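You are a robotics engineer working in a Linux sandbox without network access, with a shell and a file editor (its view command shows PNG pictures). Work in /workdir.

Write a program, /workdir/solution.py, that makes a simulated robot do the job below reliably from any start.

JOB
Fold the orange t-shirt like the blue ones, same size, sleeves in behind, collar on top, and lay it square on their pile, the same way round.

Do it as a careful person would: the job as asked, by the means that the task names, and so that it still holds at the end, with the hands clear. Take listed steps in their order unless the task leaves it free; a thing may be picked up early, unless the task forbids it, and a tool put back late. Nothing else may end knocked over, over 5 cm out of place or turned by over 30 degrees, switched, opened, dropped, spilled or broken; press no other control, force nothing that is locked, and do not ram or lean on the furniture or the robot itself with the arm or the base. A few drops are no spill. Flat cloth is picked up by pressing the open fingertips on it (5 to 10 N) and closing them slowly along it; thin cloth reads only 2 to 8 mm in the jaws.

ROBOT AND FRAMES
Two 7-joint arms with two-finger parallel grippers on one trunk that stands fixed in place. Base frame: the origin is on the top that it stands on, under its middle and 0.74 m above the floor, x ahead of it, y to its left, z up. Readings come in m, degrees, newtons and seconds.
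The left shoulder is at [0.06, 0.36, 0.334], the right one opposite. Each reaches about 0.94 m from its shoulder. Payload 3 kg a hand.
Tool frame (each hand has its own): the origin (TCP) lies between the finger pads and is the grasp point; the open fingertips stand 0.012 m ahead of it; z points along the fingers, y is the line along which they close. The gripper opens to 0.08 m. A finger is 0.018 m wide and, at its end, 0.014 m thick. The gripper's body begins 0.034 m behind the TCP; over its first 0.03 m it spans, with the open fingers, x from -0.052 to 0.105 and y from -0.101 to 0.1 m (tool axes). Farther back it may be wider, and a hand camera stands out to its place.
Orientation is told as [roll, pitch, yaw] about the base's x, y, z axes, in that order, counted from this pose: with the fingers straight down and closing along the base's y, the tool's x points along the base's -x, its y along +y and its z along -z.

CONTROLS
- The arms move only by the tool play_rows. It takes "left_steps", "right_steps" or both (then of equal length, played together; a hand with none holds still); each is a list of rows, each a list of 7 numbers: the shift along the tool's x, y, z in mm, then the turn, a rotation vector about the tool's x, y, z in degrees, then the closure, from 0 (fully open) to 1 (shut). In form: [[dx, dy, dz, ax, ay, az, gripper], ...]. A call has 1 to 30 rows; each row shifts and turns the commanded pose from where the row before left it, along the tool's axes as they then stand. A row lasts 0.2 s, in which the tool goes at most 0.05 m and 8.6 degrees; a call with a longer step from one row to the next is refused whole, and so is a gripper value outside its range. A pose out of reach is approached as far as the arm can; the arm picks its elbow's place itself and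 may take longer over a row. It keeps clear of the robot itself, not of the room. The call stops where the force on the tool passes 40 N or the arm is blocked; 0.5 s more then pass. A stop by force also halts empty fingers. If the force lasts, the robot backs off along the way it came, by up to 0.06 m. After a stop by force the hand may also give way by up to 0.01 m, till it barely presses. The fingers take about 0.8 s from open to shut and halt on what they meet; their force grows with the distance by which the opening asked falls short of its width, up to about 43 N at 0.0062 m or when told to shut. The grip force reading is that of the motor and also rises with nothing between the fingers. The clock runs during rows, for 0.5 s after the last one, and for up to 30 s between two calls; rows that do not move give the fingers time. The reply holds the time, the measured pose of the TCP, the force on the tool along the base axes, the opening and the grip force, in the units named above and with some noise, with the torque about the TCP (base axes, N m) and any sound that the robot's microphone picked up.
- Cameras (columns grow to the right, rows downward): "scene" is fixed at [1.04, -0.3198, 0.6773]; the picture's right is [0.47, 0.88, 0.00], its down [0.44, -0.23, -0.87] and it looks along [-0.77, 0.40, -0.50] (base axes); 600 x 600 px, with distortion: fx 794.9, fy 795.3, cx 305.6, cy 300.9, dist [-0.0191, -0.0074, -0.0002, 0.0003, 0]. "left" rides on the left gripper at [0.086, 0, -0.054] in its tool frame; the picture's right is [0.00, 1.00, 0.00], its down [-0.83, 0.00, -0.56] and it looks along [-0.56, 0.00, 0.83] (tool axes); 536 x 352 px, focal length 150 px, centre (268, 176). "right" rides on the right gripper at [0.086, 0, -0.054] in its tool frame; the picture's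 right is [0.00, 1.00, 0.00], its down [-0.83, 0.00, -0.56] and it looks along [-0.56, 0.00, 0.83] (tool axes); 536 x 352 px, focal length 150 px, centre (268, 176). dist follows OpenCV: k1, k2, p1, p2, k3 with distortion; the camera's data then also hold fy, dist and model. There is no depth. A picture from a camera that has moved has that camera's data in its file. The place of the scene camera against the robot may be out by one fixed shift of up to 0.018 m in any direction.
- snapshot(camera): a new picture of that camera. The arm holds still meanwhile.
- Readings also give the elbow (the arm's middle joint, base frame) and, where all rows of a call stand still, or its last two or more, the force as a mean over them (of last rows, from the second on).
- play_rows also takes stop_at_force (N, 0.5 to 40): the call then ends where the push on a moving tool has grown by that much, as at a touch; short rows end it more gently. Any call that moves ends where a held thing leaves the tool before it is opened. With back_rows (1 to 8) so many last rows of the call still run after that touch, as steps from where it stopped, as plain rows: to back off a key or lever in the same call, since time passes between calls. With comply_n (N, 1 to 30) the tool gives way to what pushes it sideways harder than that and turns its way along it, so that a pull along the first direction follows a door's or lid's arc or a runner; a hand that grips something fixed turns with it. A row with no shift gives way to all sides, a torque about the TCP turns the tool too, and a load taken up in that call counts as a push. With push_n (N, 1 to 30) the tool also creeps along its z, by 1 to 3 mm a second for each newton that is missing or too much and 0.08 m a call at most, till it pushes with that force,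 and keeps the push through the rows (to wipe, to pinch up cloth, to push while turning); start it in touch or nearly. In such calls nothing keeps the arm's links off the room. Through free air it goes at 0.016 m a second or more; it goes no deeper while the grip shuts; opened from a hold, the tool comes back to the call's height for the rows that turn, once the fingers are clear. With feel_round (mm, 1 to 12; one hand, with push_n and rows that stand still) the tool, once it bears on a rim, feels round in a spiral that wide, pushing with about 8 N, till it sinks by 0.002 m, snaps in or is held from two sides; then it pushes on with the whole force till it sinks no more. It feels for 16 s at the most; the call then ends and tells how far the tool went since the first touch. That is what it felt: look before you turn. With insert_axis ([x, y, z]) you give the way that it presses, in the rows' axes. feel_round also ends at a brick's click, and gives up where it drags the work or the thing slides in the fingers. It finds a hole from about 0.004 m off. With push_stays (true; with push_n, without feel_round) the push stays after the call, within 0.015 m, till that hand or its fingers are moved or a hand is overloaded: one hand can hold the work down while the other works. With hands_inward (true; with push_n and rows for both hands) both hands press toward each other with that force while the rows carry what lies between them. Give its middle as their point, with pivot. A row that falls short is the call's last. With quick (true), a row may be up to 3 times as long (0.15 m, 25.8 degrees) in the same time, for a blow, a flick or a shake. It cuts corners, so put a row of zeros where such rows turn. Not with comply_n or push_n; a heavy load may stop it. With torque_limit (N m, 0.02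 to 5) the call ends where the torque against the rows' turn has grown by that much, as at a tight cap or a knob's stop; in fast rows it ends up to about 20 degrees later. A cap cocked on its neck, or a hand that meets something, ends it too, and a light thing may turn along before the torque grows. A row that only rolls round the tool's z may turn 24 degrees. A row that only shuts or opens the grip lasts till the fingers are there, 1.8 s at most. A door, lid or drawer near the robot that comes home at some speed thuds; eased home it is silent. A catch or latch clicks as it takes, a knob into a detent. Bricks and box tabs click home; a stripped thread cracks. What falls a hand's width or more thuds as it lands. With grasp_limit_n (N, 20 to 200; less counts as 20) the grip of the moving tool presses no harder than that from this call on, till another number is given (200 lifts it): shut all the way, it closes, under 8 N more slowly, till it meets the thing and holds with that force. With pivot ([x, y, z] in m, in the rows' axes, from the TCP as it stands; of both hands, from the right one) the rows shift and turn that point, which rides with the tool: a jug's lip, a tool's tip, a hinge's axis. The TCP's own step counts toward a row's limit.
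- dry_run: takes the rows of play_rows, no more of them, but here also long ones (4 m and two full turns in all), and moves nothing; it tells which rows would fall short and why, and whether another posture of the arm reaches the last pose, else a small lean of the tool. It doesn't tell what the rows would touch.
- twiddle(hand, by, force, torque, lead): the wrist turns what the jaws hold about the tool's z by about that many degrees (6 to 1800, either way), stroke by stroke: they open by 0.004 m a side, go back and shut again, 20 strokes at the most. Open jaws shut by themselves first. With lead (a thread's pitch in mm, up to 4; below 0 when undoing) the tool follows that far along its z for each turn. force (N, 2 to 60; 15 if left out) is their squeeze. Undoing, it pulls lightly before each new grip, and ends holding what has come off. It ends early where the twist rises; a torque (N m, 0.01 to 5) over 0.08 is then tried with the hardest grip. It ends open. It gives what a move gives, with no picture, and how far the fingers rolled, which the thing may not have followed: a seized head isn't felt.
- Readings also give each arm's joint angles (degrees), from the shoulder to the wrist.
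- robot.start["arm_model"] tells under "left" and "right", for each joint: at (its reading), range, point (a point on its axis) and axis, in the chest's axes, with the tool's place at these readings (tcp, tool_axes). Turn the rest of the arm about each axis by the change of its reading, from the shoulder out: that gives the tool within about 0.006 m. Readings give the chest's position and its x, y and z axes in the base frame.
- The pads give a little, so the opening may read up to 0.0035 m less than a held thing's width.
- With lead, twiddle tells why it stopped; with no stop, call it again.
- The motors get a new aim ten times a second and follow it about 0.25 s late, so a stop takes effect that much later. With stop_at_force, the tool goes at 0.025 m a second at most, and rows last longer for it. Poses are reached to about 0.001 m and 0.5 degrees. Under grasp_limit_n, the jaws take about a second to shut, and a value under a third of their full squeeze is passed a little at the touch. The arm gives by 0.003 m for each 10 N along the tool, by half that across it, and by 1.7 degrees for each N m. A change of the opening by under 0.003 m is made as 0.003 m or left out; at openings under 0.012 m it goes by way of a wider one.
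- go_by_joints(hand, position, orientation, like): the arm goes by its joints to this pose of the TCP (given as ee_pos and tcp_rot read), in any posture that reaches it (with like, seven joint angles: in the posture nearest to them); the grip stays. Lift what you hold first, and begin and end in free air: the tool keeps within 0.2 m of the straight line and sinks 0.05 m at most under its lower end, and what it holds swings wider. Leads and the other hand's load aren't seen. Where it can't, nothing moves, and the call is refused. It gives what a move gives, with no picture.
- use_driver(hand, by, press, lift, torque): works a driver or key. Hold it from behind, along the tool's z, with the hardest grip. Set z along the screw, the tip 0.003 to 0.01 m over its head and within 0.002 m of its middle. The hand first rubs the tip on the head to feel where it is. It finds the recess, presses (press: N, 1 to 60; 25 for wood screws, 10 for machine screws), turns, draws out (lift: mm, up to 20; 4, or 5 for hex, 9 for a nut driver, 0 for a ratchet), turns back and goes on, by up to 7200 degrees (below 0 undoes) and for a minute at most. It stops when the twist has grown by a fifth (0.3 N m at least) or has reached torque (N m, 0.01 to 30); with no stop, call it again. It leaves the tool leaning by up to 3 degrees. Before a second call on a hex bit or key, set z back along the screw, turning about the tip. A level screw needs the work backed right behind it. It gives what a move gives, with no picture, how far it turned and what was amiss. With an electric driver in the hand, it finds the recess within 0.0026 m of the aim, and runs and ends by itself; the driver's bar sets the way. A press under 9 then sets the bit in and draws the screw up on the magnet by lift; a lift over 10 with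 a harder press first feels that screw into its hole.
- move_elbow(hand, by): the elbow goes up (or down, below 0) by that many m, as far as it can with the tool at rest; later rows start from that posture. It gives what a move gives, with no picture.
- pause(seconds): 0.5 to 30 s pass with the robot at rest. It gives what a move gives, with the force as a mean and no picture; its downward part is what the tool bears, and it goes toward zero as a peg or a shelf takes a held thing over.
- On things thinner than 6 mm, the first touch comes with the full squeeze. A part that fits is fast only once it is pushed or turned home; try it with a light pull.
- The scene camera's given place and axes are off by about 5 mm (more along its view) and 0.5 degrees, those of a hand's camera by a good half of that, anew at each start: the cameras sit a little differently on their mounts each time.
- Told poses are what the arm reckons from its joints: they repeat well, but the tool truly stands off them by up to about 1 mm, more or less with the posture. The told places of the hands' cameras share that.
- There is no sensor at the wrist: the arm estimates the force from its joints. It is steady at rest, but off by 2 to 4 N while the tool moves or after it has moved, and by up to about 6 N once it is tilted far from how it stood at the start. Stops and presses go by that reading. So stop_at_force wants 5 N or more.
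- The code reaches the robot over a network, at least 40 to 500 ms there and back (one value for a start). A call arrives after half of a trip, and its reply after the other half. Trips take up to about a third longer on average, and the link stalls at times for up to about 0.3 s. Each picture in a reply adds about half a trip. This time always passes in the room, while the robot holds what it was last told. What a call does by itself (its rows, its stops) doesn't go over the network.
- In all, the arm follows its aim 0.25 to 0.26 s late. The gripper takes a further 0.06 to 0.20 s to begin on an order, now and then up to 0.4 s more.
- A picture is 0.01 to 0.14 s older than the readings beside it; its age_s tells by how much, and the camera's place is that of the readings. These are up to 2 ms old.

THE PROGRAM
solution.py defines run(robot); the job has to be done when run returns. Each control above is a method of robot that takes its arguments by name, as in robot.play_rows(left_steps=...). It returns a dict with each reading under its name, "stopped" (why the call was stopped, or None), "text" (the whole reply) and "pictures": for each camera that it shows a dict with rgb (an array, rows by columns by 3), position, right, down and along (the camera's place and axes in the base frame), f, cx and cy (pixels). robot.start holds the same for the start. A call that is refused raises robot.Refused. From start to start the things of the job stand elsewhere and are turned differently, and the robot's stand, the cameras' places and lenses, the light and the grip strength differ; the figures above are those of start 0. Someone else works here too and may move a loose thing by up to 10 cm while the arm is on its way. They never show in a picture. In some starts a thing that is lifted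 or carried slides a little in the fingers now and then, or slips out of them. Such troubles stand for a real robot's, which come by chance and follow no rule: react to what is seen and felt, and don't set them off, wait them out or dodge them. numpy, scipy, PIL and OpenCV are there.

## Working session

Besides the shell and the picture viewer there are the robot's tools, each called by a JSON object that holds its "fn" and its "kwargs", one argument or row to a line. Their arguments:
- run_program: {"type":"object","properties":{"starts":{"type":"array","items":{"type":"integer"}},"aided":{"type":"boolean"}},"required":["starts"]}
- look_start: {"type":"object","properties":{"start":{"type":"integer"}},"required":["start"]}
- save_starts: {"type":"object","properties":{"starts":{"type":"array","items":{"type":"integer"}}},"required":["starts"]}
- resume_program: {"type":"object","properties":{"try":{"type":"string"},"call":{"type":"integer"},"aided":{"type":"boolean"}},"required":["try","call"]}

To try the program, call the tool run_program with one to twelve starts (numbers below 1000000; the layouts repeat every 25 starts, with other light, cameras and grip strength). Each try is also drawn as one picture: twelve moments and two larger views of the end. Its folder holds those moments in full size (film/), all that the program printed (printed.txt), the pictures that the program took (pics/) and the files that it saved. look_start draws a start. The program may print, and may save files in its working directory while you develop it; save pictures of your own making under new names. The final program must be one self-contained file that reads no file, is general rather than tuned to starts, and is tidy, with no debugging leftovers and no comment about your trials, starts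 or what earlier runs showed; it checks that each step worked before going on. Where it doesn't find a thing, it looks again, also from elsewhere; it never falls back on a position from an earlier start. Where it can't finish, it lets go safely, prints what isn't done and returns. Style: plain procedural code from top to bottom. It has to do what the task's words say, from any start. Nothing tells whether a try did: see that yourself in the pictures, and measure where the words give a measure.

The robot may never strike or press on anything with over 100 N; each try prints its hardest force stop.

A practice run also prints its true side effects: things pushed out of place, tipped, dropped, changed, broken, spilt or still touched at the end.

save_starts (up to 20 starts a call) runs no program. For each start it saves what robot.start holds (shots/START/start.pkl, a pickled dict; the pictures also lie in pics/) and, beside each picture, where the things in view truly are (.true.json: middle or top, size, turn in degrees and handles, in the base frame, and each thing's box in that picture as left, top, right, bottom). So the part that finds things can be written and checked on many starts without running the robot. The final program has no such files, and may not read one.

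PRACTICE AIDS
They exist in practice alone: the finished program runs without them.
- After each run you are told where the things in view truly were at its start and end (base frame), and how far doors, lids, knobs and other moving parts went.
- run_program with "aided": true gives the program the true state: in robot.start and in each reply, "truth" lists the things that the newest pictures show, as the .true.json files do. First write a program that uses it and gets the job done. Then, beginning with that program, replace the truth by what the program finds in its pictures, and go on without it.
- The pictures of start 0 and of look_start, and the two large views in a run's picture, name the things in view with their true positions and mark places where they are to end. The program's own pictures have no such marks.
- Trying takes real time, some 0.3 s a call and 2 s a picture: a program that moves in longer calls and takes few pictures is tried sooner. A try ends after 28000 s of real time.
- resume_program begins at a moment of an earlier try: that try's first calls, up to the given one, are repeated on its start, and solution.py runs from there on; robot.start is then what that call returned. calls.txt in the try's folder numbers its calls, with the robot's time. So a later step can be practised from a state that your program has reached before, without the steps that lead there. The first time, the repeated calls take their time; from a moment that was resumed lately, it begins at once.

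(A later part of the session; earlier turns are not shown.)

View /workdir/my/a.png

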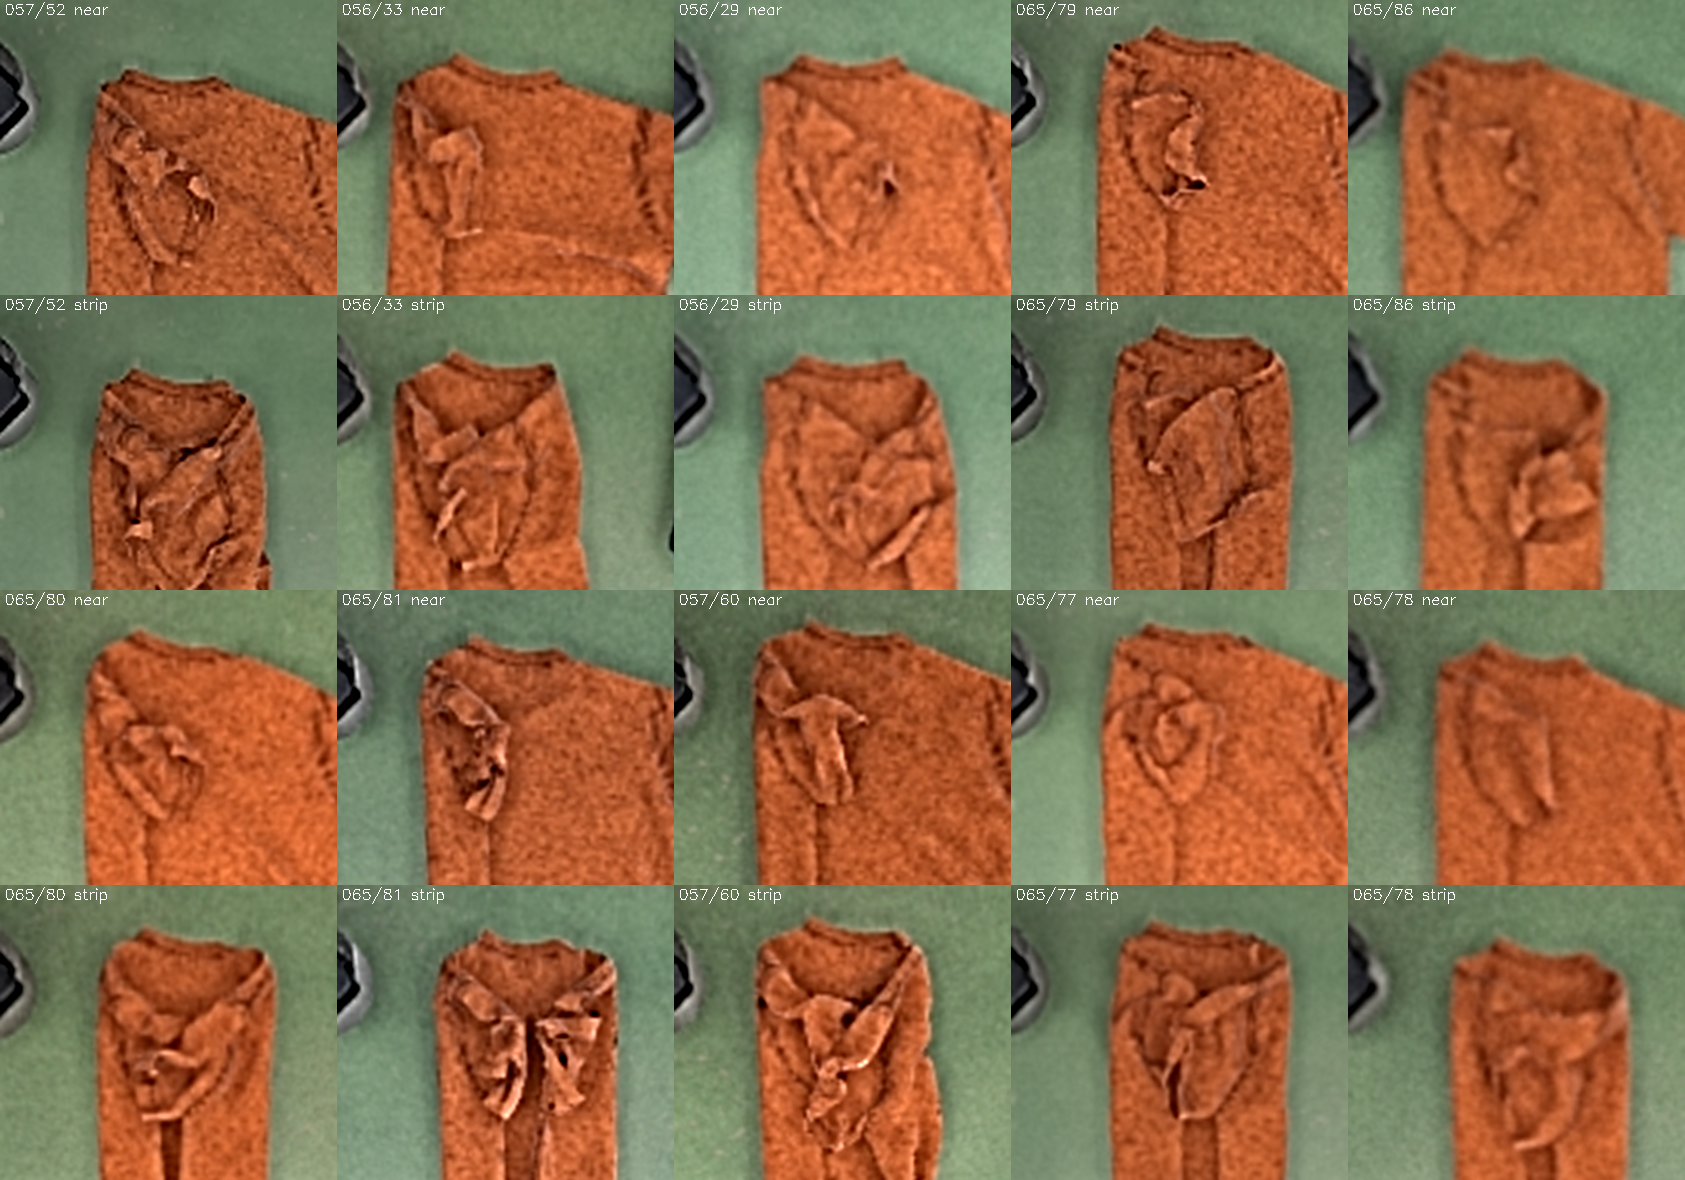

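```bash
cd /workdir; ls; ls src dev; wc -l src/p*.py; cat src/p0_head.py src/p1_see.py
```

```text
__pycache__
dev
my
pics
runs
shots
solution.py
src
start0
dev:
ab.py
brief.sh
close.py
col.py
dodge.py
e1.py
e10.py
e11.py
e12.py
e13.py
e14.py
e15.py
e16.py
e17.py
e18.py
e19.py
e2.py
e20.py
e21.py
e22.py
e3.py
e4.py
e5.py
e6.py
e7.py
e8.py
e9.py
ed.py
elb.sh
fr.py
ik.py
jh.py
layouts.py
lib0.py
lib1.py
mk.py
mv.sh
off.py
place.py
rs.py
seq.py
sheet.py
show.py
slip.py
sum.py
viz.py
x9.sh

src:
_exp.py
build.sh
p0_head.py
p1_see.py
p2_move.py
p3_spread.py
p4_fold.py
p9_run.py
t_fit.py
t_see.py
x1.py
x10.py
x11.py
x12.py
x13.py
x14.py
x2.py
x3.py
x4.py
x5.py
x6.py
x7.py
x8.py
x9.py
   80 src/p0_head.py
  242 src/p1_see.py
  409 src/p2_move.py
  218 src/p3_spread.py
  304 src/p4_fold.py
   18 src/p9_run.py
 1271 total
"""Spread the orange t-shirt, fold it like the blue ones and lay it on their pile.

Lengths are in metres, angles in degrees. A heading is a direction on the table, counted from the
base's x axis. A place on the shirt is (a, b): a from the hem toward the collar, b to the right.
"""
import itertools
import pickle  # DEBUG

import cv2
import numpy as np
from scipy import ndimage, optimize
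from scipy.spatial.transform import Rotation

HANDS = ("left", "right")
OTHER = {"left": "right", "right": "left"}
SHOULDER = {"left": np.array([0.06, 0.36, 0.334]), "right": np.array([0.06, -0.36, 0.334])}
DOWN = np.diag([-1.0, 1.0, -1.0])
PILE_TOP = 0.042
APART, FOREARM = 0.172, 0.02    # the room that the arms need between them, and what a forearm needs more
TILT = 30                       # the hands' lean while they lay the packet on the pile
TIME_LIMIT, ATTEMPTS = 3000, 3

# The underside of a hand in its tool frame, without the fingers: the body and the camera.
UNDERSIDE = np.array([(x, y, -0.034) for x in (-0.05, 0, 0.035) for y in np.linspace(-0.1, 0.1, 7)]
                     + [(x, y, -0.034) for x in (0.07, 0.107) for y in (-0.03, 0.03)])

# Half the outline of the flat shirt, without its sleeve.
HALF_WIDTH, LENGTH = 0.158, 0.43
BODY = np.array([(0, 0), (0, HALF_WIDTH), (0.25, HALF_WIDTH), (0.39, 0.13), (LENGTH, 0.047), (0.415, 0)])

# Pictures are redrawn as maps of the table with square cells.
CELL = 0.002
CORNER = np.array([-0.1, -0.4])
GRID = np.stack(np.meshgrid(np.arange(-0.1, 0.95, CELL), np.arange(-0.4, 0.75, CELL), indexing="ij"), -1)

world = {}              # the robot, its last reply, the commanded poses, the table and the pile


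def log(*words):  # DEBUG
    with open("log.txt", "a") as f:  # DEBUG
        print(*[np.round(w, 3).tolist() if isinstance(w, (np.ndarray, float)) else {k[0]: np.round(v, 3).tolist() for k, v in w.items()} if isinstance(w, dict) and "name" not in w else w for w in words], file=f)  # DEBUG
# DEBUG
# DEBUG
# ---------------------------------------------------------------- plane geometry

def unit(angle):
    return np.array([np.cos(np.radians(angle)), np.sin(np.radians(angle))])


def heading(vector):
    return float(np.degrees(np.arctan2(vector[1], vector[0])))


def wrap(angle, near=0.0):
    return (angle - near + 180) % 360 - 180 + near


def place(frame, ab):
    """Base coordinates of points (a, b) in a frame (x, y, heading)."""
    ab = np.asarray(ab, float)
    return np.asarray(frame[:2]) + ab[..., :1] * unit(frame[2]) + ab[..., 1:] * unit(frame[2] - 90)


def local(frame, xy):
    """The reverse of place."""
    d = np.asarray(xy, float) - frame[:2]
    return np.stack([d @ unit(frame[2]), d @ unit(frame[2] - 90)], -1)


def along_path(points, spacing=0.005):
    points = np.asarray(points, float)
    run = np.r_[0, np.cumsum(np.linalg.norm(np.diff(points, axis=0), axis=1))]
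    steps = np.arange(0, run[-1], spacing)
    return np.stack([np.interp(steps, run, points[:, k]) for k in (0, 1)], -1)


def mirrored(half):
    return np.vstack([half, half[::-1] * [1, -1]])


# ---------------------------------------------------------------- pictures as maps

def sample(image, xy):
    cells = (np.asarray(xy, float) - CORNER) / CELL
    return ndimage.map_coordinates(image, np.moveaxis(cells, -1, 0), output=float, order=1, mode="nearest")


def depth_in(mask):
    """Distance to the mask's border: positive inside it, negative outside."""
    inside, outside = (cv2.distanceTransform(m.astype(np.uint8), cv2.DIST_L2, 5) for m in (mask, ~mask))
    return CELL * np.where(mask, inside - 0.5, 0.5 - outside)


def outline(mask):
    contours = cv2.findContours(mask.astype(np.uint8), cv2.RETR_EXTERNAL, cv2.CHAIN_APPROX_NONE)[0]
    return CORNER + CELL * max(contours, key=cv2.contourArea)[:, 0, ::-1]


def area(mask):
    return mask.sum() * CELL ** 2


def largest(mask):
    labels, count = ndimage.label(ndimage.binary_opening(mask, iterations=1))
    if not count:
        return np.zeros_like(mask)
    return ndimage.binary_fill_holes(labels == 1 + np.argmax(np.bincount(labels.ravel())[1:]))


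def redraw(picture, height):
    """A hand camera's picture as a map of a surface at this height, and where that map is good."""
    rays = np.dstack([GRID, np.broadcast_to(height, GRID.shape[:2])]) - picture["position"]
    ahead = np.maximum(rays @ picture["along"], 1e-3)
    column = picture["cx"] + picture["f"] * (rays @ picture["right"]) / ahead
    row = picture["cy"] + picture["f"] * (rays @ picture["down"]) / ahead
    rgb = cv2.remap(np.float32(picture["rgb"]), np.float32(column), np.float32(row), cv2.INTER_LINEAR)
    aside, low = np.abs(column - picture["cx"]) / picture["f"], (row - picture["cy"]) / picture["f"]
    clear_of_fingers = (low < 0.26) | ((aside < 4.1 * picture["opening"]) & (low < 0.78))
    seen = clear_of_fingers & (row > 1) & (column > 1) & (column < picture["rgb"].shape[1] - 2)
    return cv2.GaussianBlur(rgb, (0, 0), 0.7), seen


def excess(rgb, first, second):
    return (rgb[..., first] - rgb[..., second]) / (rgb[..., first] + rgb[..., second] + 1)


def is_orange(rgb):
    return (excess(rgb, 0, 1) > 0.14) & (excess(rgb, 0, 2) > 0.3)


def is_blue(rgb):
    return (excess(rgb, 2, 0) > 0.16) & (excess(rgb, 2, 1) > 0.04)


def lines_in(rgb, fine, coarse):
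    """How strongly seams or wrinkles between these two widths, in cells, show at each place."""
    shade = np.log(rgb.sum(-1) + 1)
    return np.abs(cv2.GaussianBlur(shade, (0, 0), fine) - cv2.GaussianBlur(shade, (0, 0), coarse))


def beyond(frame, length, width, xy):
    """Distance from the outline of a rectangle round a frame: positive outside it, negative inside."""
    out = np.abs(local(frame, xy)) - [length / 2, width / 2]
    return np.linalg.norm(np.maximum(out, 0), axis=-1) + np.minimum(out.max(-1), 0)


def box(mask, near):
    """The rectangle that fits the mask's outline: its middle's frame, headed nearest to near, length and width."""
    rim = outline(mask)
    middle, sides, turn = cv2.minAreaRect(np.float32(rim * 1000))
    start = np.r_[np.array(middle) / 1000, turn, np.array(sides) / 1000 - 0.006]
    fit = optimize.least_squares(lambda x: beyond(x[:3], x[3], x[4], rim), start, loss="soft_l1", f_scale=0.002,
                                 x_scale=[1, 1, 500, 1, 1]).x
    quarters = round((near - fit[2]) / 90)
    length, width = np.roll(fit[3:], quarters) + CELL
    return fit[:3] + [0, 0, 90 * quarters], length, width


def bounds(mask, angle):
    """The smallest rectangle with this heading that holds the mask: its middle's frame, length and width."""
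    frame = np.r_[0, 0, angle]
    rim = local(frame, outline(mask))
    return np.r_[place(frame, (rim.min(0) + rim.max(0)) / 2), angle], *(np.ptp(rim, axis=0) + CELL)


# ---------------------------------------------------------------- finding things

def find_table(picture):
    """The frame on the table's front edge that is nearest to the robot, headed across the table."""
    rgb, seen = redraw(picture, 0.0)
    grey = rgb.sum(-1)
    grain = cv2.GaussianBlur(np.abs(grey - cv2.GaussianBlur(grey, (0, 0), 4)), (0, 0), 2) / (grey + 1)
    green = excess(rgb, 1, 0)
    ground = seen & ~ndimage.binary_dilation(is_orange(rgb) | is_blue(rgb), iterations=10)
    along, across = np.arange(-0.3, 0.6, 0.01), np.arange(0.004, 0.03, 0.004)

    def contrast(edge):
        frame = np.r_[edge[0] * unit(edge[1]), edge[1] + 180]
        inner, outer = (place(frame, np.stack(np.meshgrid(side * across, along), -1)) for side in (1, -1))
        good = (sample(ground, inner) > 0.9) & (sample(ground, outer) > 0.9)
        step = sample(green, inner) - sample(green, outer) + sample(grain, outer) - sample(grain, inner)
        return np.sum(np.clip(step, -0.08, 0.08) * good) / good.size

    rough = max(itertools.product(np.arange(0.25, 0.55, 0.02), range(-70, -19, 5)), key=contrast)
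    fine = max(itertools.product(rough[0] + np.arange(-0.02, 0.021, 0.003), rough[1] + np.arange(-4, 4.1)), key=contrast)
    if contrast(fine) < 0.015:
        return None
    return np.r_[fine[0] * unit(fine[1]), fine[1] + 180]


def find_pile(picture):
    """The pile's frame, headed toward its collar, with its length and width; None if not seen whole."""
    rgb, seen = redraw(picture, PILE_TOP - 0.004)
    mask = largest(is_blue(rgb) & seen)
    if area(mask) < 0.02 or (ndimage.binary_dilation(mask, iterations=2) & ~seen).any():
        return None
    frame, length, width = box(mask, 0)
    frame, length, width = bounds(mask, frame[2] + 90 * (width > length))
    rim = local(frame, outline(mask))
    lines = lines_in(rgb, 1, 3)
    inner = (depth_in(mask) > 0.016)
    ab = local(frame, GRID)
    signs = []
    for end in (1, -1):
        reach = [(end * rim[np.abs(np.abs(rim[:, 1]) - b) < 0.008, 0]).max() for b in (0, width / 4)]
        collar = inner & (end * ab[..., 0] > length / 2 - 0.075) & (np.abs(ab[..., 1]) < width / 3)
        signs.append((reach[1] - reach[0]) / 0.006 + np.log(lines[collar].mean()) / 0.4)
        log("pile end", reach[1] - reach[0], lines[collar].mean() * 100)  # DEBUG
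    if signs[1] > signs[0]:
        frame[2] += 180
    return {"frame": frame, "length": length + 0.008, "width": width + 0.003}


def off_pile(xy):
    """Distance from the pile's outline: positive outside it, negative on top of it."""
    pile = world["pile"]
    return beyond(pile["frame"], pile["length"], pile["width"], xy)


def pile_has_moved(picture, leeway):
    rgb, seen = redraw(picture, PILE_TOP)
    return area(largest(is_blue(rgb) & seen) & (off_pile(GRID) > leeway)) > 0.0015


def surface(xy):
    """Height of what a cloth lies on: the table, or the pile with the slope that cloth takes round it."""
    return PILE_TOP * np.clip(1 - off_pile(xy) / 0.03, 0, 1)


def find_shirt(picture, height):
    """The shirt's mask and the middle of its white print, if that shows; None if no shirt is seen."""
    rgb, seen = redraw(picture, height)
    orange = is_orange(rgb) & seen & (GRID[..., 0] > -0.04)
    mask = largest(ndimage.binary_closing(orange, iterations=2))
    if area(mask) < 0.008:
        return None
    pale = (rgb[..., 2] > 0.62 * rgb[..., 0]) & (rgb[..., 0] > 0.8 * np.median(rgb[mask & orange, 0]))
    white = pale & (depth_in(mask) > 0.008)
    return {"mask": mask, "print": GRID[white].mean(0) if area(white) > 0.0003 else None, "wrinkles": lines_in(rgb, 1.5, 5),
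            "whole": not (ndimage.binary_dilation(mask, iterations=2) & ~seen).any()}


def fit_flat(mask, turns=range(15, 375, 30), sides=(1, -1)):
    """The frame of the flat shirt that fits the mask best, and the share of its outline that agrees.

    Only the given sides of the shirt are taken to lie open.
    """
    depth = depth_in(mask)
    half = np.vstack([along_path([BODY[0], BODY[1], (0.2, HALF_WIDTH)]), along_path(BODY[3:])])
    edges = np.vstack([(half if side in sides else half[half[:, 1] < 0.06]) * [1, side] for side in (1, -1)])
    armholes = np.vstack([along_path(BODY[2:4]) * [1, side] for side in sides])

    def misfit(x):
        return np.r_[sample(depth, place(x[:3], edges * x[3:])),
                     np.minimum(sample(depth, place(x[:3], armholes * x[3:])), 0), 0.2 * (x[3:] - 1)]

    middle = GRID[mask].mean(0)
    limits = ([-2, -2, -720, 0.9, 0.9], [2, 2, 720, 1.03, 1.03])
    starts = [np.r_[place(np.r_[middle, turn], (-0.21, -0.04 * sum(sides))), turn, 0.97, 0.98] for turn in turns]
    fits = [optimize.least_squares(misfit, start, bounds=limits, loss="soft_l1", f_scale=0.004,
                                   x_scale=[1, 1, 300, 3, 3], max_nfev=25) for start in starts]
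    best = min(fits, key=lambda fit: fit.cost)
    log("flat fit", best.x, float(np.mean(np.abs(best.fun[:len(edges)]) < 0.012)), best.cost * 1000)  # DEBUG
    return np.r_[best.x[:2], best.x[2] % 360], np.mean(np.abs(best.fun[:len(edges)]) < 0.012)


def follow_collar(strip, mask):
    """The frame at the top of a strip, now that its collar end has been drawn to where the mask shows it."""
    frame = strip["frame"]
    rim = local(frame, outline(strip["mask"]))
    rim -= [rim[:, 0].max(), 0]
    start = np.r_[place(frame, (local(frame, outline(mask))[:, 0].max(), 0)), frame[2]]
    depth, top = depth_in(mask), rim[rim[:, 0] > -0.15]
    return optimize.least_squares(lambda x: sample(depth, place(x, top)), start, loss="soft_l1", f_scale=0.002,
                                  x_scale=[1, 1, 300]).x


def corners(mask):
    hull = cv2.convexHull(np.float32(outline(mask) * 1000))
    return cv2.approxPolyDP(hull, 8, True)[:, 0].astype(float) / 1000


def hem_score(shirt, first, second):
    """How much the edge between two corners looks like the hem: straight, with the body behind it."""
    width = np.linalg.norm(second - first)
    marks = [] if shirt["print"] is None else [np.linalg.norm(shirt["print"] - c) for c in (first, second)]
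    if not 0.22 < width < 0.35 or min(marks, default=1) < 0.21:
        return 0.0
    ab = np.stack(np.meshgrid(np.arange(-0.05, 0.18, 0.005), np.arange(-0.23, 0.23, 0.005)), -1)
    model = (ab[..., 0] > 0) & (np.abs(ab[..., 1]) < width / 2)
    best = 0.0
    for side, skew in itertools.product((90, -90), (-0.5, -0.25, 0, 0.25, 0.5)):
        frame = np.r_[(first + second) / 2, heading(second - first) + side]
        cloth = sample(shirt["mask"], place(frame, ab + ab[..., :1] * [0, skew])) > 0.5
        best = max(best, (cloth & model).sum() / (cloth | model).sum())
    return best


def pinch_spot(mask, corner, other, inset):
    """Where to close on a corner: a little toward the other one, on the cloth's edge or amid a narrow tip."""
    frame = np.r_[place(np.r_[corner, heading(other - corner)], (inset, 0)), heading(other - corner) + 90]
    low, high = np.nan_to_num(span(mask, frame, 0, -0.045, 0.046))
    shift = (low + high) / 2
    if high > 0.044 and low > -0.03:
        shift = low + inset / 5
    if low < -0.044 and high < 0.03:
        shift = high - inset / 5
    return place(frame, (shift, 0))


def span(mask, frame, b, low, high):
    """From where to where the cloth reaches along the line b of a frame, between a = low and a = high."""
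    a = np.arange(low, high, 0.001)
    cloth = a[sample(mask, place(frame, np.c_[a, np.full_like(a, b)])) > 0.5]
    return (cloth[0], cloth[-1]) if len(cloth) else (np.nan, np.nan)


def side_at(mask, frame, a, side):
    """How far the cloth reaches out to this side (1 right, -1 left) of a frame at the place a."""
    return span(mask, np.r_[place(frame, (a, 0)), frame[2] - 90 * side], 0, -0.05, 0.3)[1]
```

```bash
cd /workdir; cat src/p2_move.py src/p9_run.py
```

```text
# ---------------------------------------------------------------- moving the arms
# A pose is [x, y, z, yaw, lean toward x, lean toward y, closure]; a stage holds a pose for one or both hands.

def on_table(along, across):
    """Base coordinates of a place along the table from the robot, and across it from the front edge."""
    return place(world["table"], np.stack([across, along], -1))


def closure(opening):
    return 1 - opening / 0.08


def axes(pose):
    lean = Rotation.from_rotvec([-pose[5], pose[4], 0], degrees=True)
    return (lean * Rotation.from_euler("z", pose[3], degrees=True)).as_matrix() @ DOWN


def take_measured_pose(hand):
    turn = Rotation.from_euler("xyz", world["reply"][hand + "_tcp_rot"], degrees=True)
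    up = turn.apply([0, 0, 1])
    lean = unit(heading(up)) * np.degrees(np.arccos(min(up[2], 1.0)))
    yaw = heading((Rotation.from_rotvec([lean[1], -lean[0], 0], degrees=True) * turn).apply([1, 0, 0]))
    world[hand] = np.r_[world["reply"][hand + "_ee_pos"], wrap(yaw, world[hand][3]), lean, world[hand][6]]


def arm_line(hand, pose):
    """Hand, flange, wrist and elbow of an arm that keeps its elbow up."""
    fingers = axes(pose)[:, 2]
    flange = pose[:3] - 0.207 * fingers - SHOULDER[hand]
    out = np.r_[unit(heading(flange)), 0]
    offset = out - (out @ fingers) * fingers
    wrist = flange - 0.088 * offset / np.linalg.norm(offset)
    span = np.linalg.norm(wrist)
    bend = np.arccos(np.clip((0.3266 ** 2 + span ** 2 - 0.3928 ** 2) / (2 * 0.3266 * span), -1, 1))
    tilt = np.arctan2(wrist @ out, wrist[2]) - bend
    elbow = 0.3266 * (np.sin(tilt) * out + [0, 0, np.cos(tilt)])
    return SHOULDER[hand] + np.array([flange + 0.03 * fingers, flange, wrist, elbow])


def behind(elbow):
    """How far the left elbow stands behind its shoulder, toward the wall."""
    return (elbow - SHOULDER["left"])[:2] @ unit(world["table"][2])


def room(hand, pose):
    """How far the arm is from being folded up or stretched, and the left elbow from the wall behind it."""
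    wrist, elbow = arm_line(hand, pose)[2:]
    span = np.linalg.norm(wrist - SHOULDER[hand])
    return min(span - 0.25, 0.70 - span, 0.09 - behind(elbow) if hand == "left" else 1)


def between_arms(stage):
    """The least distance between the middle lines of both arms, less what their thick parts need more."""
    lines = {hand: arm_line(hand, stage.get(hand, world[hand])) for hand in HANDS}
    left, right = (np.vstack([line[:2], np.linspace(line[2], line[3], 9), np.linspace(line[3], SHOULDER[hand], 6)])
                   for hand, line in lines.items())
    more = np.r_[0, 0, np.full(15, FOREARM)]
    return np.min(np.linalg.norm(left[:, None] - right, axis=-1) - more[:, None] - more)


def lowest(pose, opening=0.055):
    """The lowest height of the TCP at which neither fingers nor hand bear on the table or the pile."""
    tips = [(x, y, 0.012) for x in (-0.009, 0.009) for y in np.linspace(-1, 1, 5) * (opening / 2 + 0.016)]
    parts = np.vstack([tips, UNDERSIDE]) @ axes(pose).T
    over_pile = off_pile(pose[:2] + parts[:, :2]) < 0.012 if "pile" in world else 0
    return np.max(PILE_TOP * over_pile - parts[:, 2]) + 0.0015


def reaching(hand, xy, z, yaw, grip=1, lean=(0, 0)):
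    """The pose at this place, clear of the pile, that leans no more than the arm needs."""
    out = np.asarray(xy) - SHOULDER[hand][:2]
    way = unit(heading(out)) * (1 if np.linalg.norm(out) < 0.6 else -1)
    poses = [np.r_[xy, z, yaw, lean + more * way, grip] for more in range(0, 52, 2)]
    pose = next((pose for pose in poses if room(hand, pose) >= 0), max(poses, key=lambda pose: room(hand, pose)))
    return changed(pose, z=max(z, lowest(pose) + 0.006))


def eased(stage):
    """The stage with the hands leaning no more than it takes to reach and to keep the arms apart."""
    start = {hand: reaching(hand, pose[:2], pose[2], pose[3], pose[6], pose[4:6]) for hand, pose in stage.items()}
    if len(stage) == 1 or between_arms(start) > APART:
        return start

    def leaning(leans):
        return {hand: np.r_[pose[:4], lean, pose[6]] for hand, lean in zip(HANDS, leans.reshape(2, 2)) for pose in [start[hand]]}

    def faults(leans):
        poses = leaning(leans)
        lacking = [APART + 0.003 - between_arms(poses)] + [-room(hand, pose) for hand, pose in poses.items()]
        lacking += [lowest(pose) + 0.003 - pose[2] for pose in poses.values()]
        return np.r_[(leans - np.r_[stage["left"][4:6], stage["right"][4:6]]) / 30, 300 * np.maximum(lacking, 0)]

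    poses = leaning(optimize.least_squares(faults, np.r_[start["left"][4:6], start["right"][4:6]], x_scale=10, max_nfev=25).x)
    return {hand: changed(pose, z=max(pose[2], lowest(pose) + 0.002)) for hand, pose in poses.items()}


def changed(pose, xy=None, z=None, grip=None, turn=0):
    return np.r_[pose[:2] if xy is None else xy, pose[2] if z is None else z, pose[3] + turn, pose[4:6],
                 pose[6] if grip is None else grip]


def as_rows(path):
    steps = {}
    for hand in path[0]:
        poses = [world[hand]] + [stage[hand] for stage in path]
        steps[hand + "_steps"] = [
            np.r_[1000 * axes(old).T @ (new - old)[:3], Rotation.from_matrix(axes(old).T @ axes(new)).as_rotvec(degrees=True),
                  np.clip(new[6], 0, 1)].tolist() for old, new in zip(poses, poses[1:])]
    return steps


def divide(stages, step):
    """The stages cut into rows."""
    now = {hand: world[hand] for hand in HANDS if any(hand in stage for stage in stages)}
    path = []
    for stage in stages:
        change = {hand: stage.get(hand, now[hand]) - now[hand] for hand in now}
        count = max(max(np.linalg.norm(c[:3]) / step, (abs(c[3]) + np.linalg.norm(c[4:6])) / 8.41) for c in change.values())
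        count = max(1, int(np.ceil(count)))
        path += [{hand: now[hand] + change[hand] * (k + 1) / count for hand in now} for k in range(count)]
        now = path[-1]
    return path


def in_reach(stages):
    path = divide(stages, 0.2)
    path = path[(len(path) - 1) % 2::2] if len(path) > 30 else path
    try:
        text = world["robot"].dry_run(**as_rows(path[:30]))["text"]
    except world["robot"].Refused:
        return False
    log("dry", text[:230])  # DEBUG
    return "fall short" not in text


def safe_rows(path):
    """How many of these rows may be played in one go: only a few while the left elbow is near the wall.

    An elbow that has swung toward the wall is first raised back over its arm.
    """
    if "left" not in path[0]:
        return len(path)
    back = np.array([behind(arm_line("left", stage["left"])[3]) for stage in [world] + path])
    near = np.flatnonzero(back > 0.04)
    if not len(near) or near[0] > 3:
        return near[0] - 1 if len(near) else len(path)
    if behind(world["reply"]["left_elbow"]) > max(0.1, back[0] + 0.02):
        world["reply"] = world["robot"].move_elbow(hand="left", by=0.2)
        log("ELBOW", world["reply"]["left_elbow"], world["reply"]["left_joint angles"])  # DEBUG
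    count = int((0.18 - behind(world["reply"]["left_elbow"])) / 0.03)
    return min(len(path), max(count, int(back[1] < back[0] + 0.002)))


def move(stages, step=0.045):
    """Go through the stages in straight lines, as nearly as the arms can; tell whether the last was reached."""
    path, shortfalls = divide(stages, step), 0
    while path:
        count = safe_rows(path[:30])
        if count == 0:
            log("ABORT for elbow")  # DEBUG
            return False
        reply = world["reply"] = world["robot"].play_rows(**as_rows(path[:count]))
        world.update(path[count - 1])
        log("move t", reply["clock"], *[(h[0], reply[h + "_ee_pos"], np.round(world[h][3:6]).tolist(), reply[h + "_wrist_force"], reply[h + "_opening"]) for h in path[0]], "elb %.2f/%.2f" % (reply["left_elbow"][1] - reply["left_elbow"][0], 0.3 + 1.414 * behind(arm_line("left", world["left"])[3])), "j", *[np.round(reply[h + "_joint angles"]).astype(int)[[0, 1, 2, 6]].tolist() for h in HANDS], "ap %.3f" % between_arms(world), [l for l in reply["text"].split("\n") if not l.startswith(("left_", "right_", "chest", "clock", "left joints", "right joints", "hardest", "stops so"))])  # DEBUG
        astray = max(np.linalg.norm(reply[hand + "_ee_pos"] - world[hand][:3]) for hand in path[0])
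        if reply["stopped"] or "out of reach" in reply["text"] or astray > 0.012:
            for hand in path[0]:
                take_measured_pose(hand)
            misses = [max(np.linalg.norm((stage[hand] - world[hand])[:3]) for hand in stage) for stage in path[:count]]
            path, shortfalls = divide(path[np.argmin(misses) + 1:], 0.048), shortfalls + 1
            only_short = "out of reach" in reply["text"] and "leant" not in reply["text"]
            if not only_short or shortfalls > 8 or min(misses) > (0.028 if path else 0.012):
                log("ABORT")  # DEBUG
                return False
        else:
            path = path[count:]
    return True


def rise(height=0.12):
    low = [hand for hand in HANDS if world[hand][2] < height]
    if low:
        move([{hand: raised(hand, world[hand], height) for hand in low}])


def photo(hand):
    picture = dict(world["robot"].snapshot(camera=hand)["pictures"][hand])
    picture["opening"] = world["reply"][hand + "_opening"]
    world["n"] = world.get("n", 0) + 1  # DEBUG
    pickle.dump({"pic": picture, "table": world["table"], "pile": world.get("pile")}, open("v%03d_%s_%s.pkl" % (world["n"], hand, world.get("tag", "")), "wb"))  # DEBUG
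    log("photo", world["n"], hand, world.get("tag", ""))  # DEBUG
    return picture


def scene(tag):  # DEBUG
    world["n"] = world.get("n", 0) + 1  # DEBUG
    pickle.dump({"pic": dict(world["robot"].snapshot(camera="scene")["pictures"]["scene"])}, open("v%03d_scene_%s.pkl" % (world["n"], tag), "wb"))  # DEBUG
# DEBUG
# DEBUG
def step_aside(hand):
    """Take the hand out of the other's way and view, by its joints where its shoulder has become twisted."""
    if carrying(hand):
        return
    along, across, turn, mirror = (0.84, 0.22, 225, -1) if hand == "left" else (0.2, -0.38, 45, 1)
    pose = np.r_[on_table(along, across), 0.33, world["table"][2] - turn, 0, 0, 0]
    if np.linalg.norm((pose - world[hand])[:3]) > 0.01:
        move([{hand: pose}])
    if twisted(hand):
        shoulder = mirror * heading(pose[:2] - SHOULDER[hand][:2])
        try:
            world["reply"] = world["robot"].go_by_joints(
                hand=hand, position=pose[:3].tolist(), orientation=[0, 0, pose[3]],
                like=[shoulder, 25, 0, 90, 0, 65, shoulder - mirror * pose[3]])
            take_measured_pose(hand)
        except world["robot"].Refused:
            log("REFUSED")  # DEBUG
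        log("UNWIND", hand, world["reply"]["clock"], world["reply"][hand + "_joint angles"], world["reply"]["stopped"])  # DEBUG


def twisted(hand):
    return abs(world["reply"][hand + "_joint angles"][2]) > 55


def look(hand, xy, height):
    """A picture from this height straight above xy, or from as near to that as the arm gets."""
    rise()
    step_aside(OTHER[hand])
    if twisted(hand):
        step_aside(hand)
    yaw = world["table"][2] - (0 if hand == "right" else 225)
    for share in np.linspace(0, 1, 11):
        spot = xy + share * (on_table(0.3, 0.15) - xy)
        pose = np.r_[spot + 0.062 * unit(yaw), height - 0.08, yaw, 20 * unit(yaw), 0]
        if room(hand, pose) >= 0 and between_arms({hand: pose}) > APART:
            break
    move([{hand: pose}])
    return photo(hand)


def look_at_pile():
    """Find the pile anew; tell whether it was found."""
    spots = [world["pile"]["frame"][:2]] if "pile" in world else []
    for spot in spots + [on_table(along, 0.25) for along in (0.55, 0.7, 0.4)]:
        for _ in range(2):
            picture = look("left", spot, 0.4)
            pile = find_pile(picture)
            covered = pile and any(pile[side] < world.get("pile", pile)[side] - 0.015 for side in ("length", "width"))
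            if pile and not covered and np.linalg.norm(pile["frame"][:2] - spot) < 0.08:
                world["pile"] = pile
                log("pile", pile["frame"], pile["length"], pile["width"])  # DEBUG
                return True
            rgb, seen = redraw(picture, PILE_TOP)
            blue = largest(is_blue(rgb) & seen)
            if area(blue) < 0.003:
                break
            spot = GRID[blue].mean(0)
    return False


def look_at_shirt(spot, height=0.5, thickness=0.004):
    """The shirt seen whole from above: first from over spot, then from elsewhere; None if it is not found."""
    for spot in [spot] + [on_table(along, 0.22) for along in (0.3, 0.5, 0.15)]:
        for _ in range(2):
            picture = look("right", spot, height)
            if pile_has_moved(picture, 0.035):
                log("PILE MOVED")  # DEBUG
                look_at_pile()
            shirt = find_shirt(picture, surface(GRID) + thickness)
            if shirt is None:
                break
            if shirt["whole"]:
                return shirt
            spot, height = GRID[shirt["mask"]].mean(0), 0.53
    return None


# ---------------------------------------------------------------- touching the cloth

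def touch_poses(hand, spots, yaw, opening, leans=(0, 10, -10, 20), turns=(0, 20, -20), tilt=(0, 0)):
    """The poses, best first, in which both fingertips would bear on the table or both on top of the pile."""
    found = []
    for (rank, xy), turn, lean in itertools.product(enumerate(spots), turns, leans):
        pose = np.r_[xy, 0, yaw + turn, lean * unit(yaw + turn) + tilt, closure(opening)]
        pose[2] = lowest(pose, opening)
        on_top = off_pile(xy + np.outer([1, -1], unit(yaw + turn + 90)) * (opening / 2 + 0.007)).max() < -0.008
        gaping = pose[2] - PILE_TOP * on_top > 0.017 + 0.0008 * np.linalg.norm(tilt)
        if gaping or local(world["table"], xy)[0] < 0.008 or np.linalg.norm(xy) < 0.08:
            continue
        if min(room(hand, pose), room(hand, changed(pose, z=pose[2] + 0.04))) > -0.004:
            found.append((rank + abs(turn) / 15 + abs(lean) / 12, pose))
    return [pose for _, pose in sorted(found, key=lambda entry: entry[0])]


def raised(hand, pose, z):
    return reaching(hand, pose[:2], z, pose[3], pose[6], pose[4:6])


def arms_clear(low):
    """Whether the arms keep apart in these touch poses; one that works alone must be free to rise there as well."""
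    lifts = (0, 0.1, 0.2) if len(low) == 1 else (0,)
    return all(between_arms({hand: changed(pose, z=pose[2] + lift) for hand, pose in low.items()}) > APART for lift in lifts)


def come_over(options):
    """Bring the hands over the first of their touch poses that the arms can reach together, and give these."""
    rise()
    for hand in HANDS:
        if hand not in options or twisted(hand):
            step_aside(hand)
    pairs = sorted(itertools.product(*(enumerate(poses) for poses in options.values())), key=lambda pair: sum(k for k, _ in pair))
    pairs = (dict(zip(options, (pose for _, pose in pair))) for pair in pairs[:2000])
    pairs = list(itertools.islice(filter(arms_clear, pairs), 12))
    if not pairs:
        return None
    high = eased({hand: changed(pose, z=0.17) for hand, pose in pairs[0].items()})
    for hand in HANDS[::-1]:
        if hand in high:
            move([{hand: high[hand]}])
    for low in pairs:
        over = eased({hand: changed(pose, z=pose[2] + 0.09) for hand, pose in low.items()})
        if in_reach([over, low]):
            return low if move([over]) else None
    return None


def press(low, force, thickness):
    """Sink in small steps till each hand bears on the cloth with this force or is at its lowest."""
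    move([{hand: changed(pose, z=pose[2] + thickness + above) for hand, pose in low.items()} for above in (0.035, 0.02, 0.01)])
    free = {hand: world["reply"][hand + "_wrist_force"][2] for hand in low}
    left_to_go = {hand: world["reply"][hand + "_ee_pos"][2] - pose[2] for hand, pose in low.items()}
    sink = {hand: left_to_go[hand] - thickness for hand in low}
    while sink:
        move([{hand: changed(world[hand], z=world[hand][2] - by) for hand, by in sink.items()}], step=0.005)
        left_to_go = {hand: left_to_go[hand] - by for hand, by in sink.items()}
        sink = {hand: min(0.002, rest) for hand, rest in left_to_go.items()
                if rest > 0.0005 and world["reply"][hand + "_wrist_force"][2] - free[hand] < force}
        if world["reply"]["stopped"]:
            sink = {hand: by for hand, by in sink.items() if hand + " hand" not in world["reply"]["text"]}


def holding(hands):
    return all(world["reply"][hand + "_opening"] > 0.0009 for hand in hands)


def carrying(hand):
    return world[hand][6] > 0.9 and holding([hand])


def let_go(opening=0.05, hands=HANDS):
    shut = [hand for hand in hands if world[hand][6] > closure(opening)]
    if shut:
        move([{hand: changed(world[hand], grip=closure(opening)) for hand in shut}])


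def still_there(shirt, low):
    """Whether the hands over their spots see the cloth as it was seen before."""
    for hand, pose in low.items():
        rgb, seen = redraw(photo(hand), surface(GRID) + 0.006)
        near = seen & (np.linalg.norm(GRID - pose[:2], axis=-1) < 0.045)
        now, before = is_orange(rgb) & near, shirt["mask"] & near
        log("still there", hand, float((now & before).sum() / max(1, (now | before).sum())))  # DEBUG
        if (now & before).sum() < 0.5 * (now | before).sum():
            return False
    return True


def pinch(low, force=4.0, thickness=0.003):
    """Pick up the cloth under the hands; a hand that gets none tries once more, harder. Tell whether all hold it."""
    hands = list(low)
    for _ in range(2):
        press(low, force, thickness)
        for _ in range(3):
            if move([{hand: changed(world[hand], grip=1) for hand in low}]):
                break
            move([{hand: changed(world[hand], z=world[hand][2] + 0.001, grip=closure(0.03)) for hand in low}])
        low = {hand: changed(pose, z=pose[2] - 0.001) for hand, pose in low.items()
               if not holding([hand]) or world["reply"][hand + "_opening"] > 0.025}
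        if not low:
            return True
        force += 3
        log("MISSED", *low)  # DEBUG
    let_go(hands=hands)
    return False


def slide(low, stages, thickness):
    """Press the open hands on the cloth and push it through the stages, at the height where they bear on it."""
    press(low, 3.0, thickness)
    move([{hand: changed(pose, z=world[hand][2]) for hand, pose in stage.items()} for stage in stages], step=0.02)


def both(middle, along, gap, z, splay=(0, 0), tilt=0):
    """A stage with the shut hands gap apart round middle; along is the heading from the right to the left."""
    way, lean = unit(along), tilt * unit(along - 90)
    return eased({"left": np.r_[middle + gap / 2 * way, z, along - 180, lean + splay[0] * way, 1],
                  "right": np.r_[middle - gap / 2 * way, z, along, lean - splay[1] * way, 1]})


def grasp_frame():
    """The frame between the hands, with the left one on its right, their distance and their outward leans."""
    line = (world["left"] - world["right"])[:2]
    splay = world["left"][4:6] @ unit(heading(line)), -world["right"][4:6] @ unit(heading(line))
    return np.r_[(world["left"] + world["right"])[:2] / 2, heading(line) + 90], np.linalg.norm(line), splay


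def carry(frame, gap, way, splay=(0, 0), step=0.035, tilt=0):
    """Take both hands along a way of points (a, z) on the axis of a frame, the left hand on the frame's right."""
    points = np.vstack([along_path(way, step - 0.001), way[-1]])[1:]
    return move([both(place(frame, (a, 0)), frame[2] - 90, gap, z, splay, tilt) for a, z in points])
def run(robot):
    world.clear()
    world.update(robot=robot, reply=robot.start, collar=0.0)
    world["table"] = np.r_[0.388 * unit(-45), 135]  # DEBUG
    for hand, yaw in zip(HANDS, (-90, 90)):
        world[hand] = np.r_[0, 0, 0, yaw, 0, 0, 0]
        take_measured_pose(hand)
    if not (look_at_table() and look_at_pile()):
        print("Not done: the table or the pile of blue shirts was not found.")
        return
    for attempt in range(ATTEMPTS):
        undone = fold_and_stack(attempt > 0)
        put_down()
        log("RESULT", undone, world["reply"]["clock"])  # DEBUG
        if undone is None:
            break
    rise()
    print(f"Not done: {undone}." if undone else "The shirt lies folded on the pile.")
```

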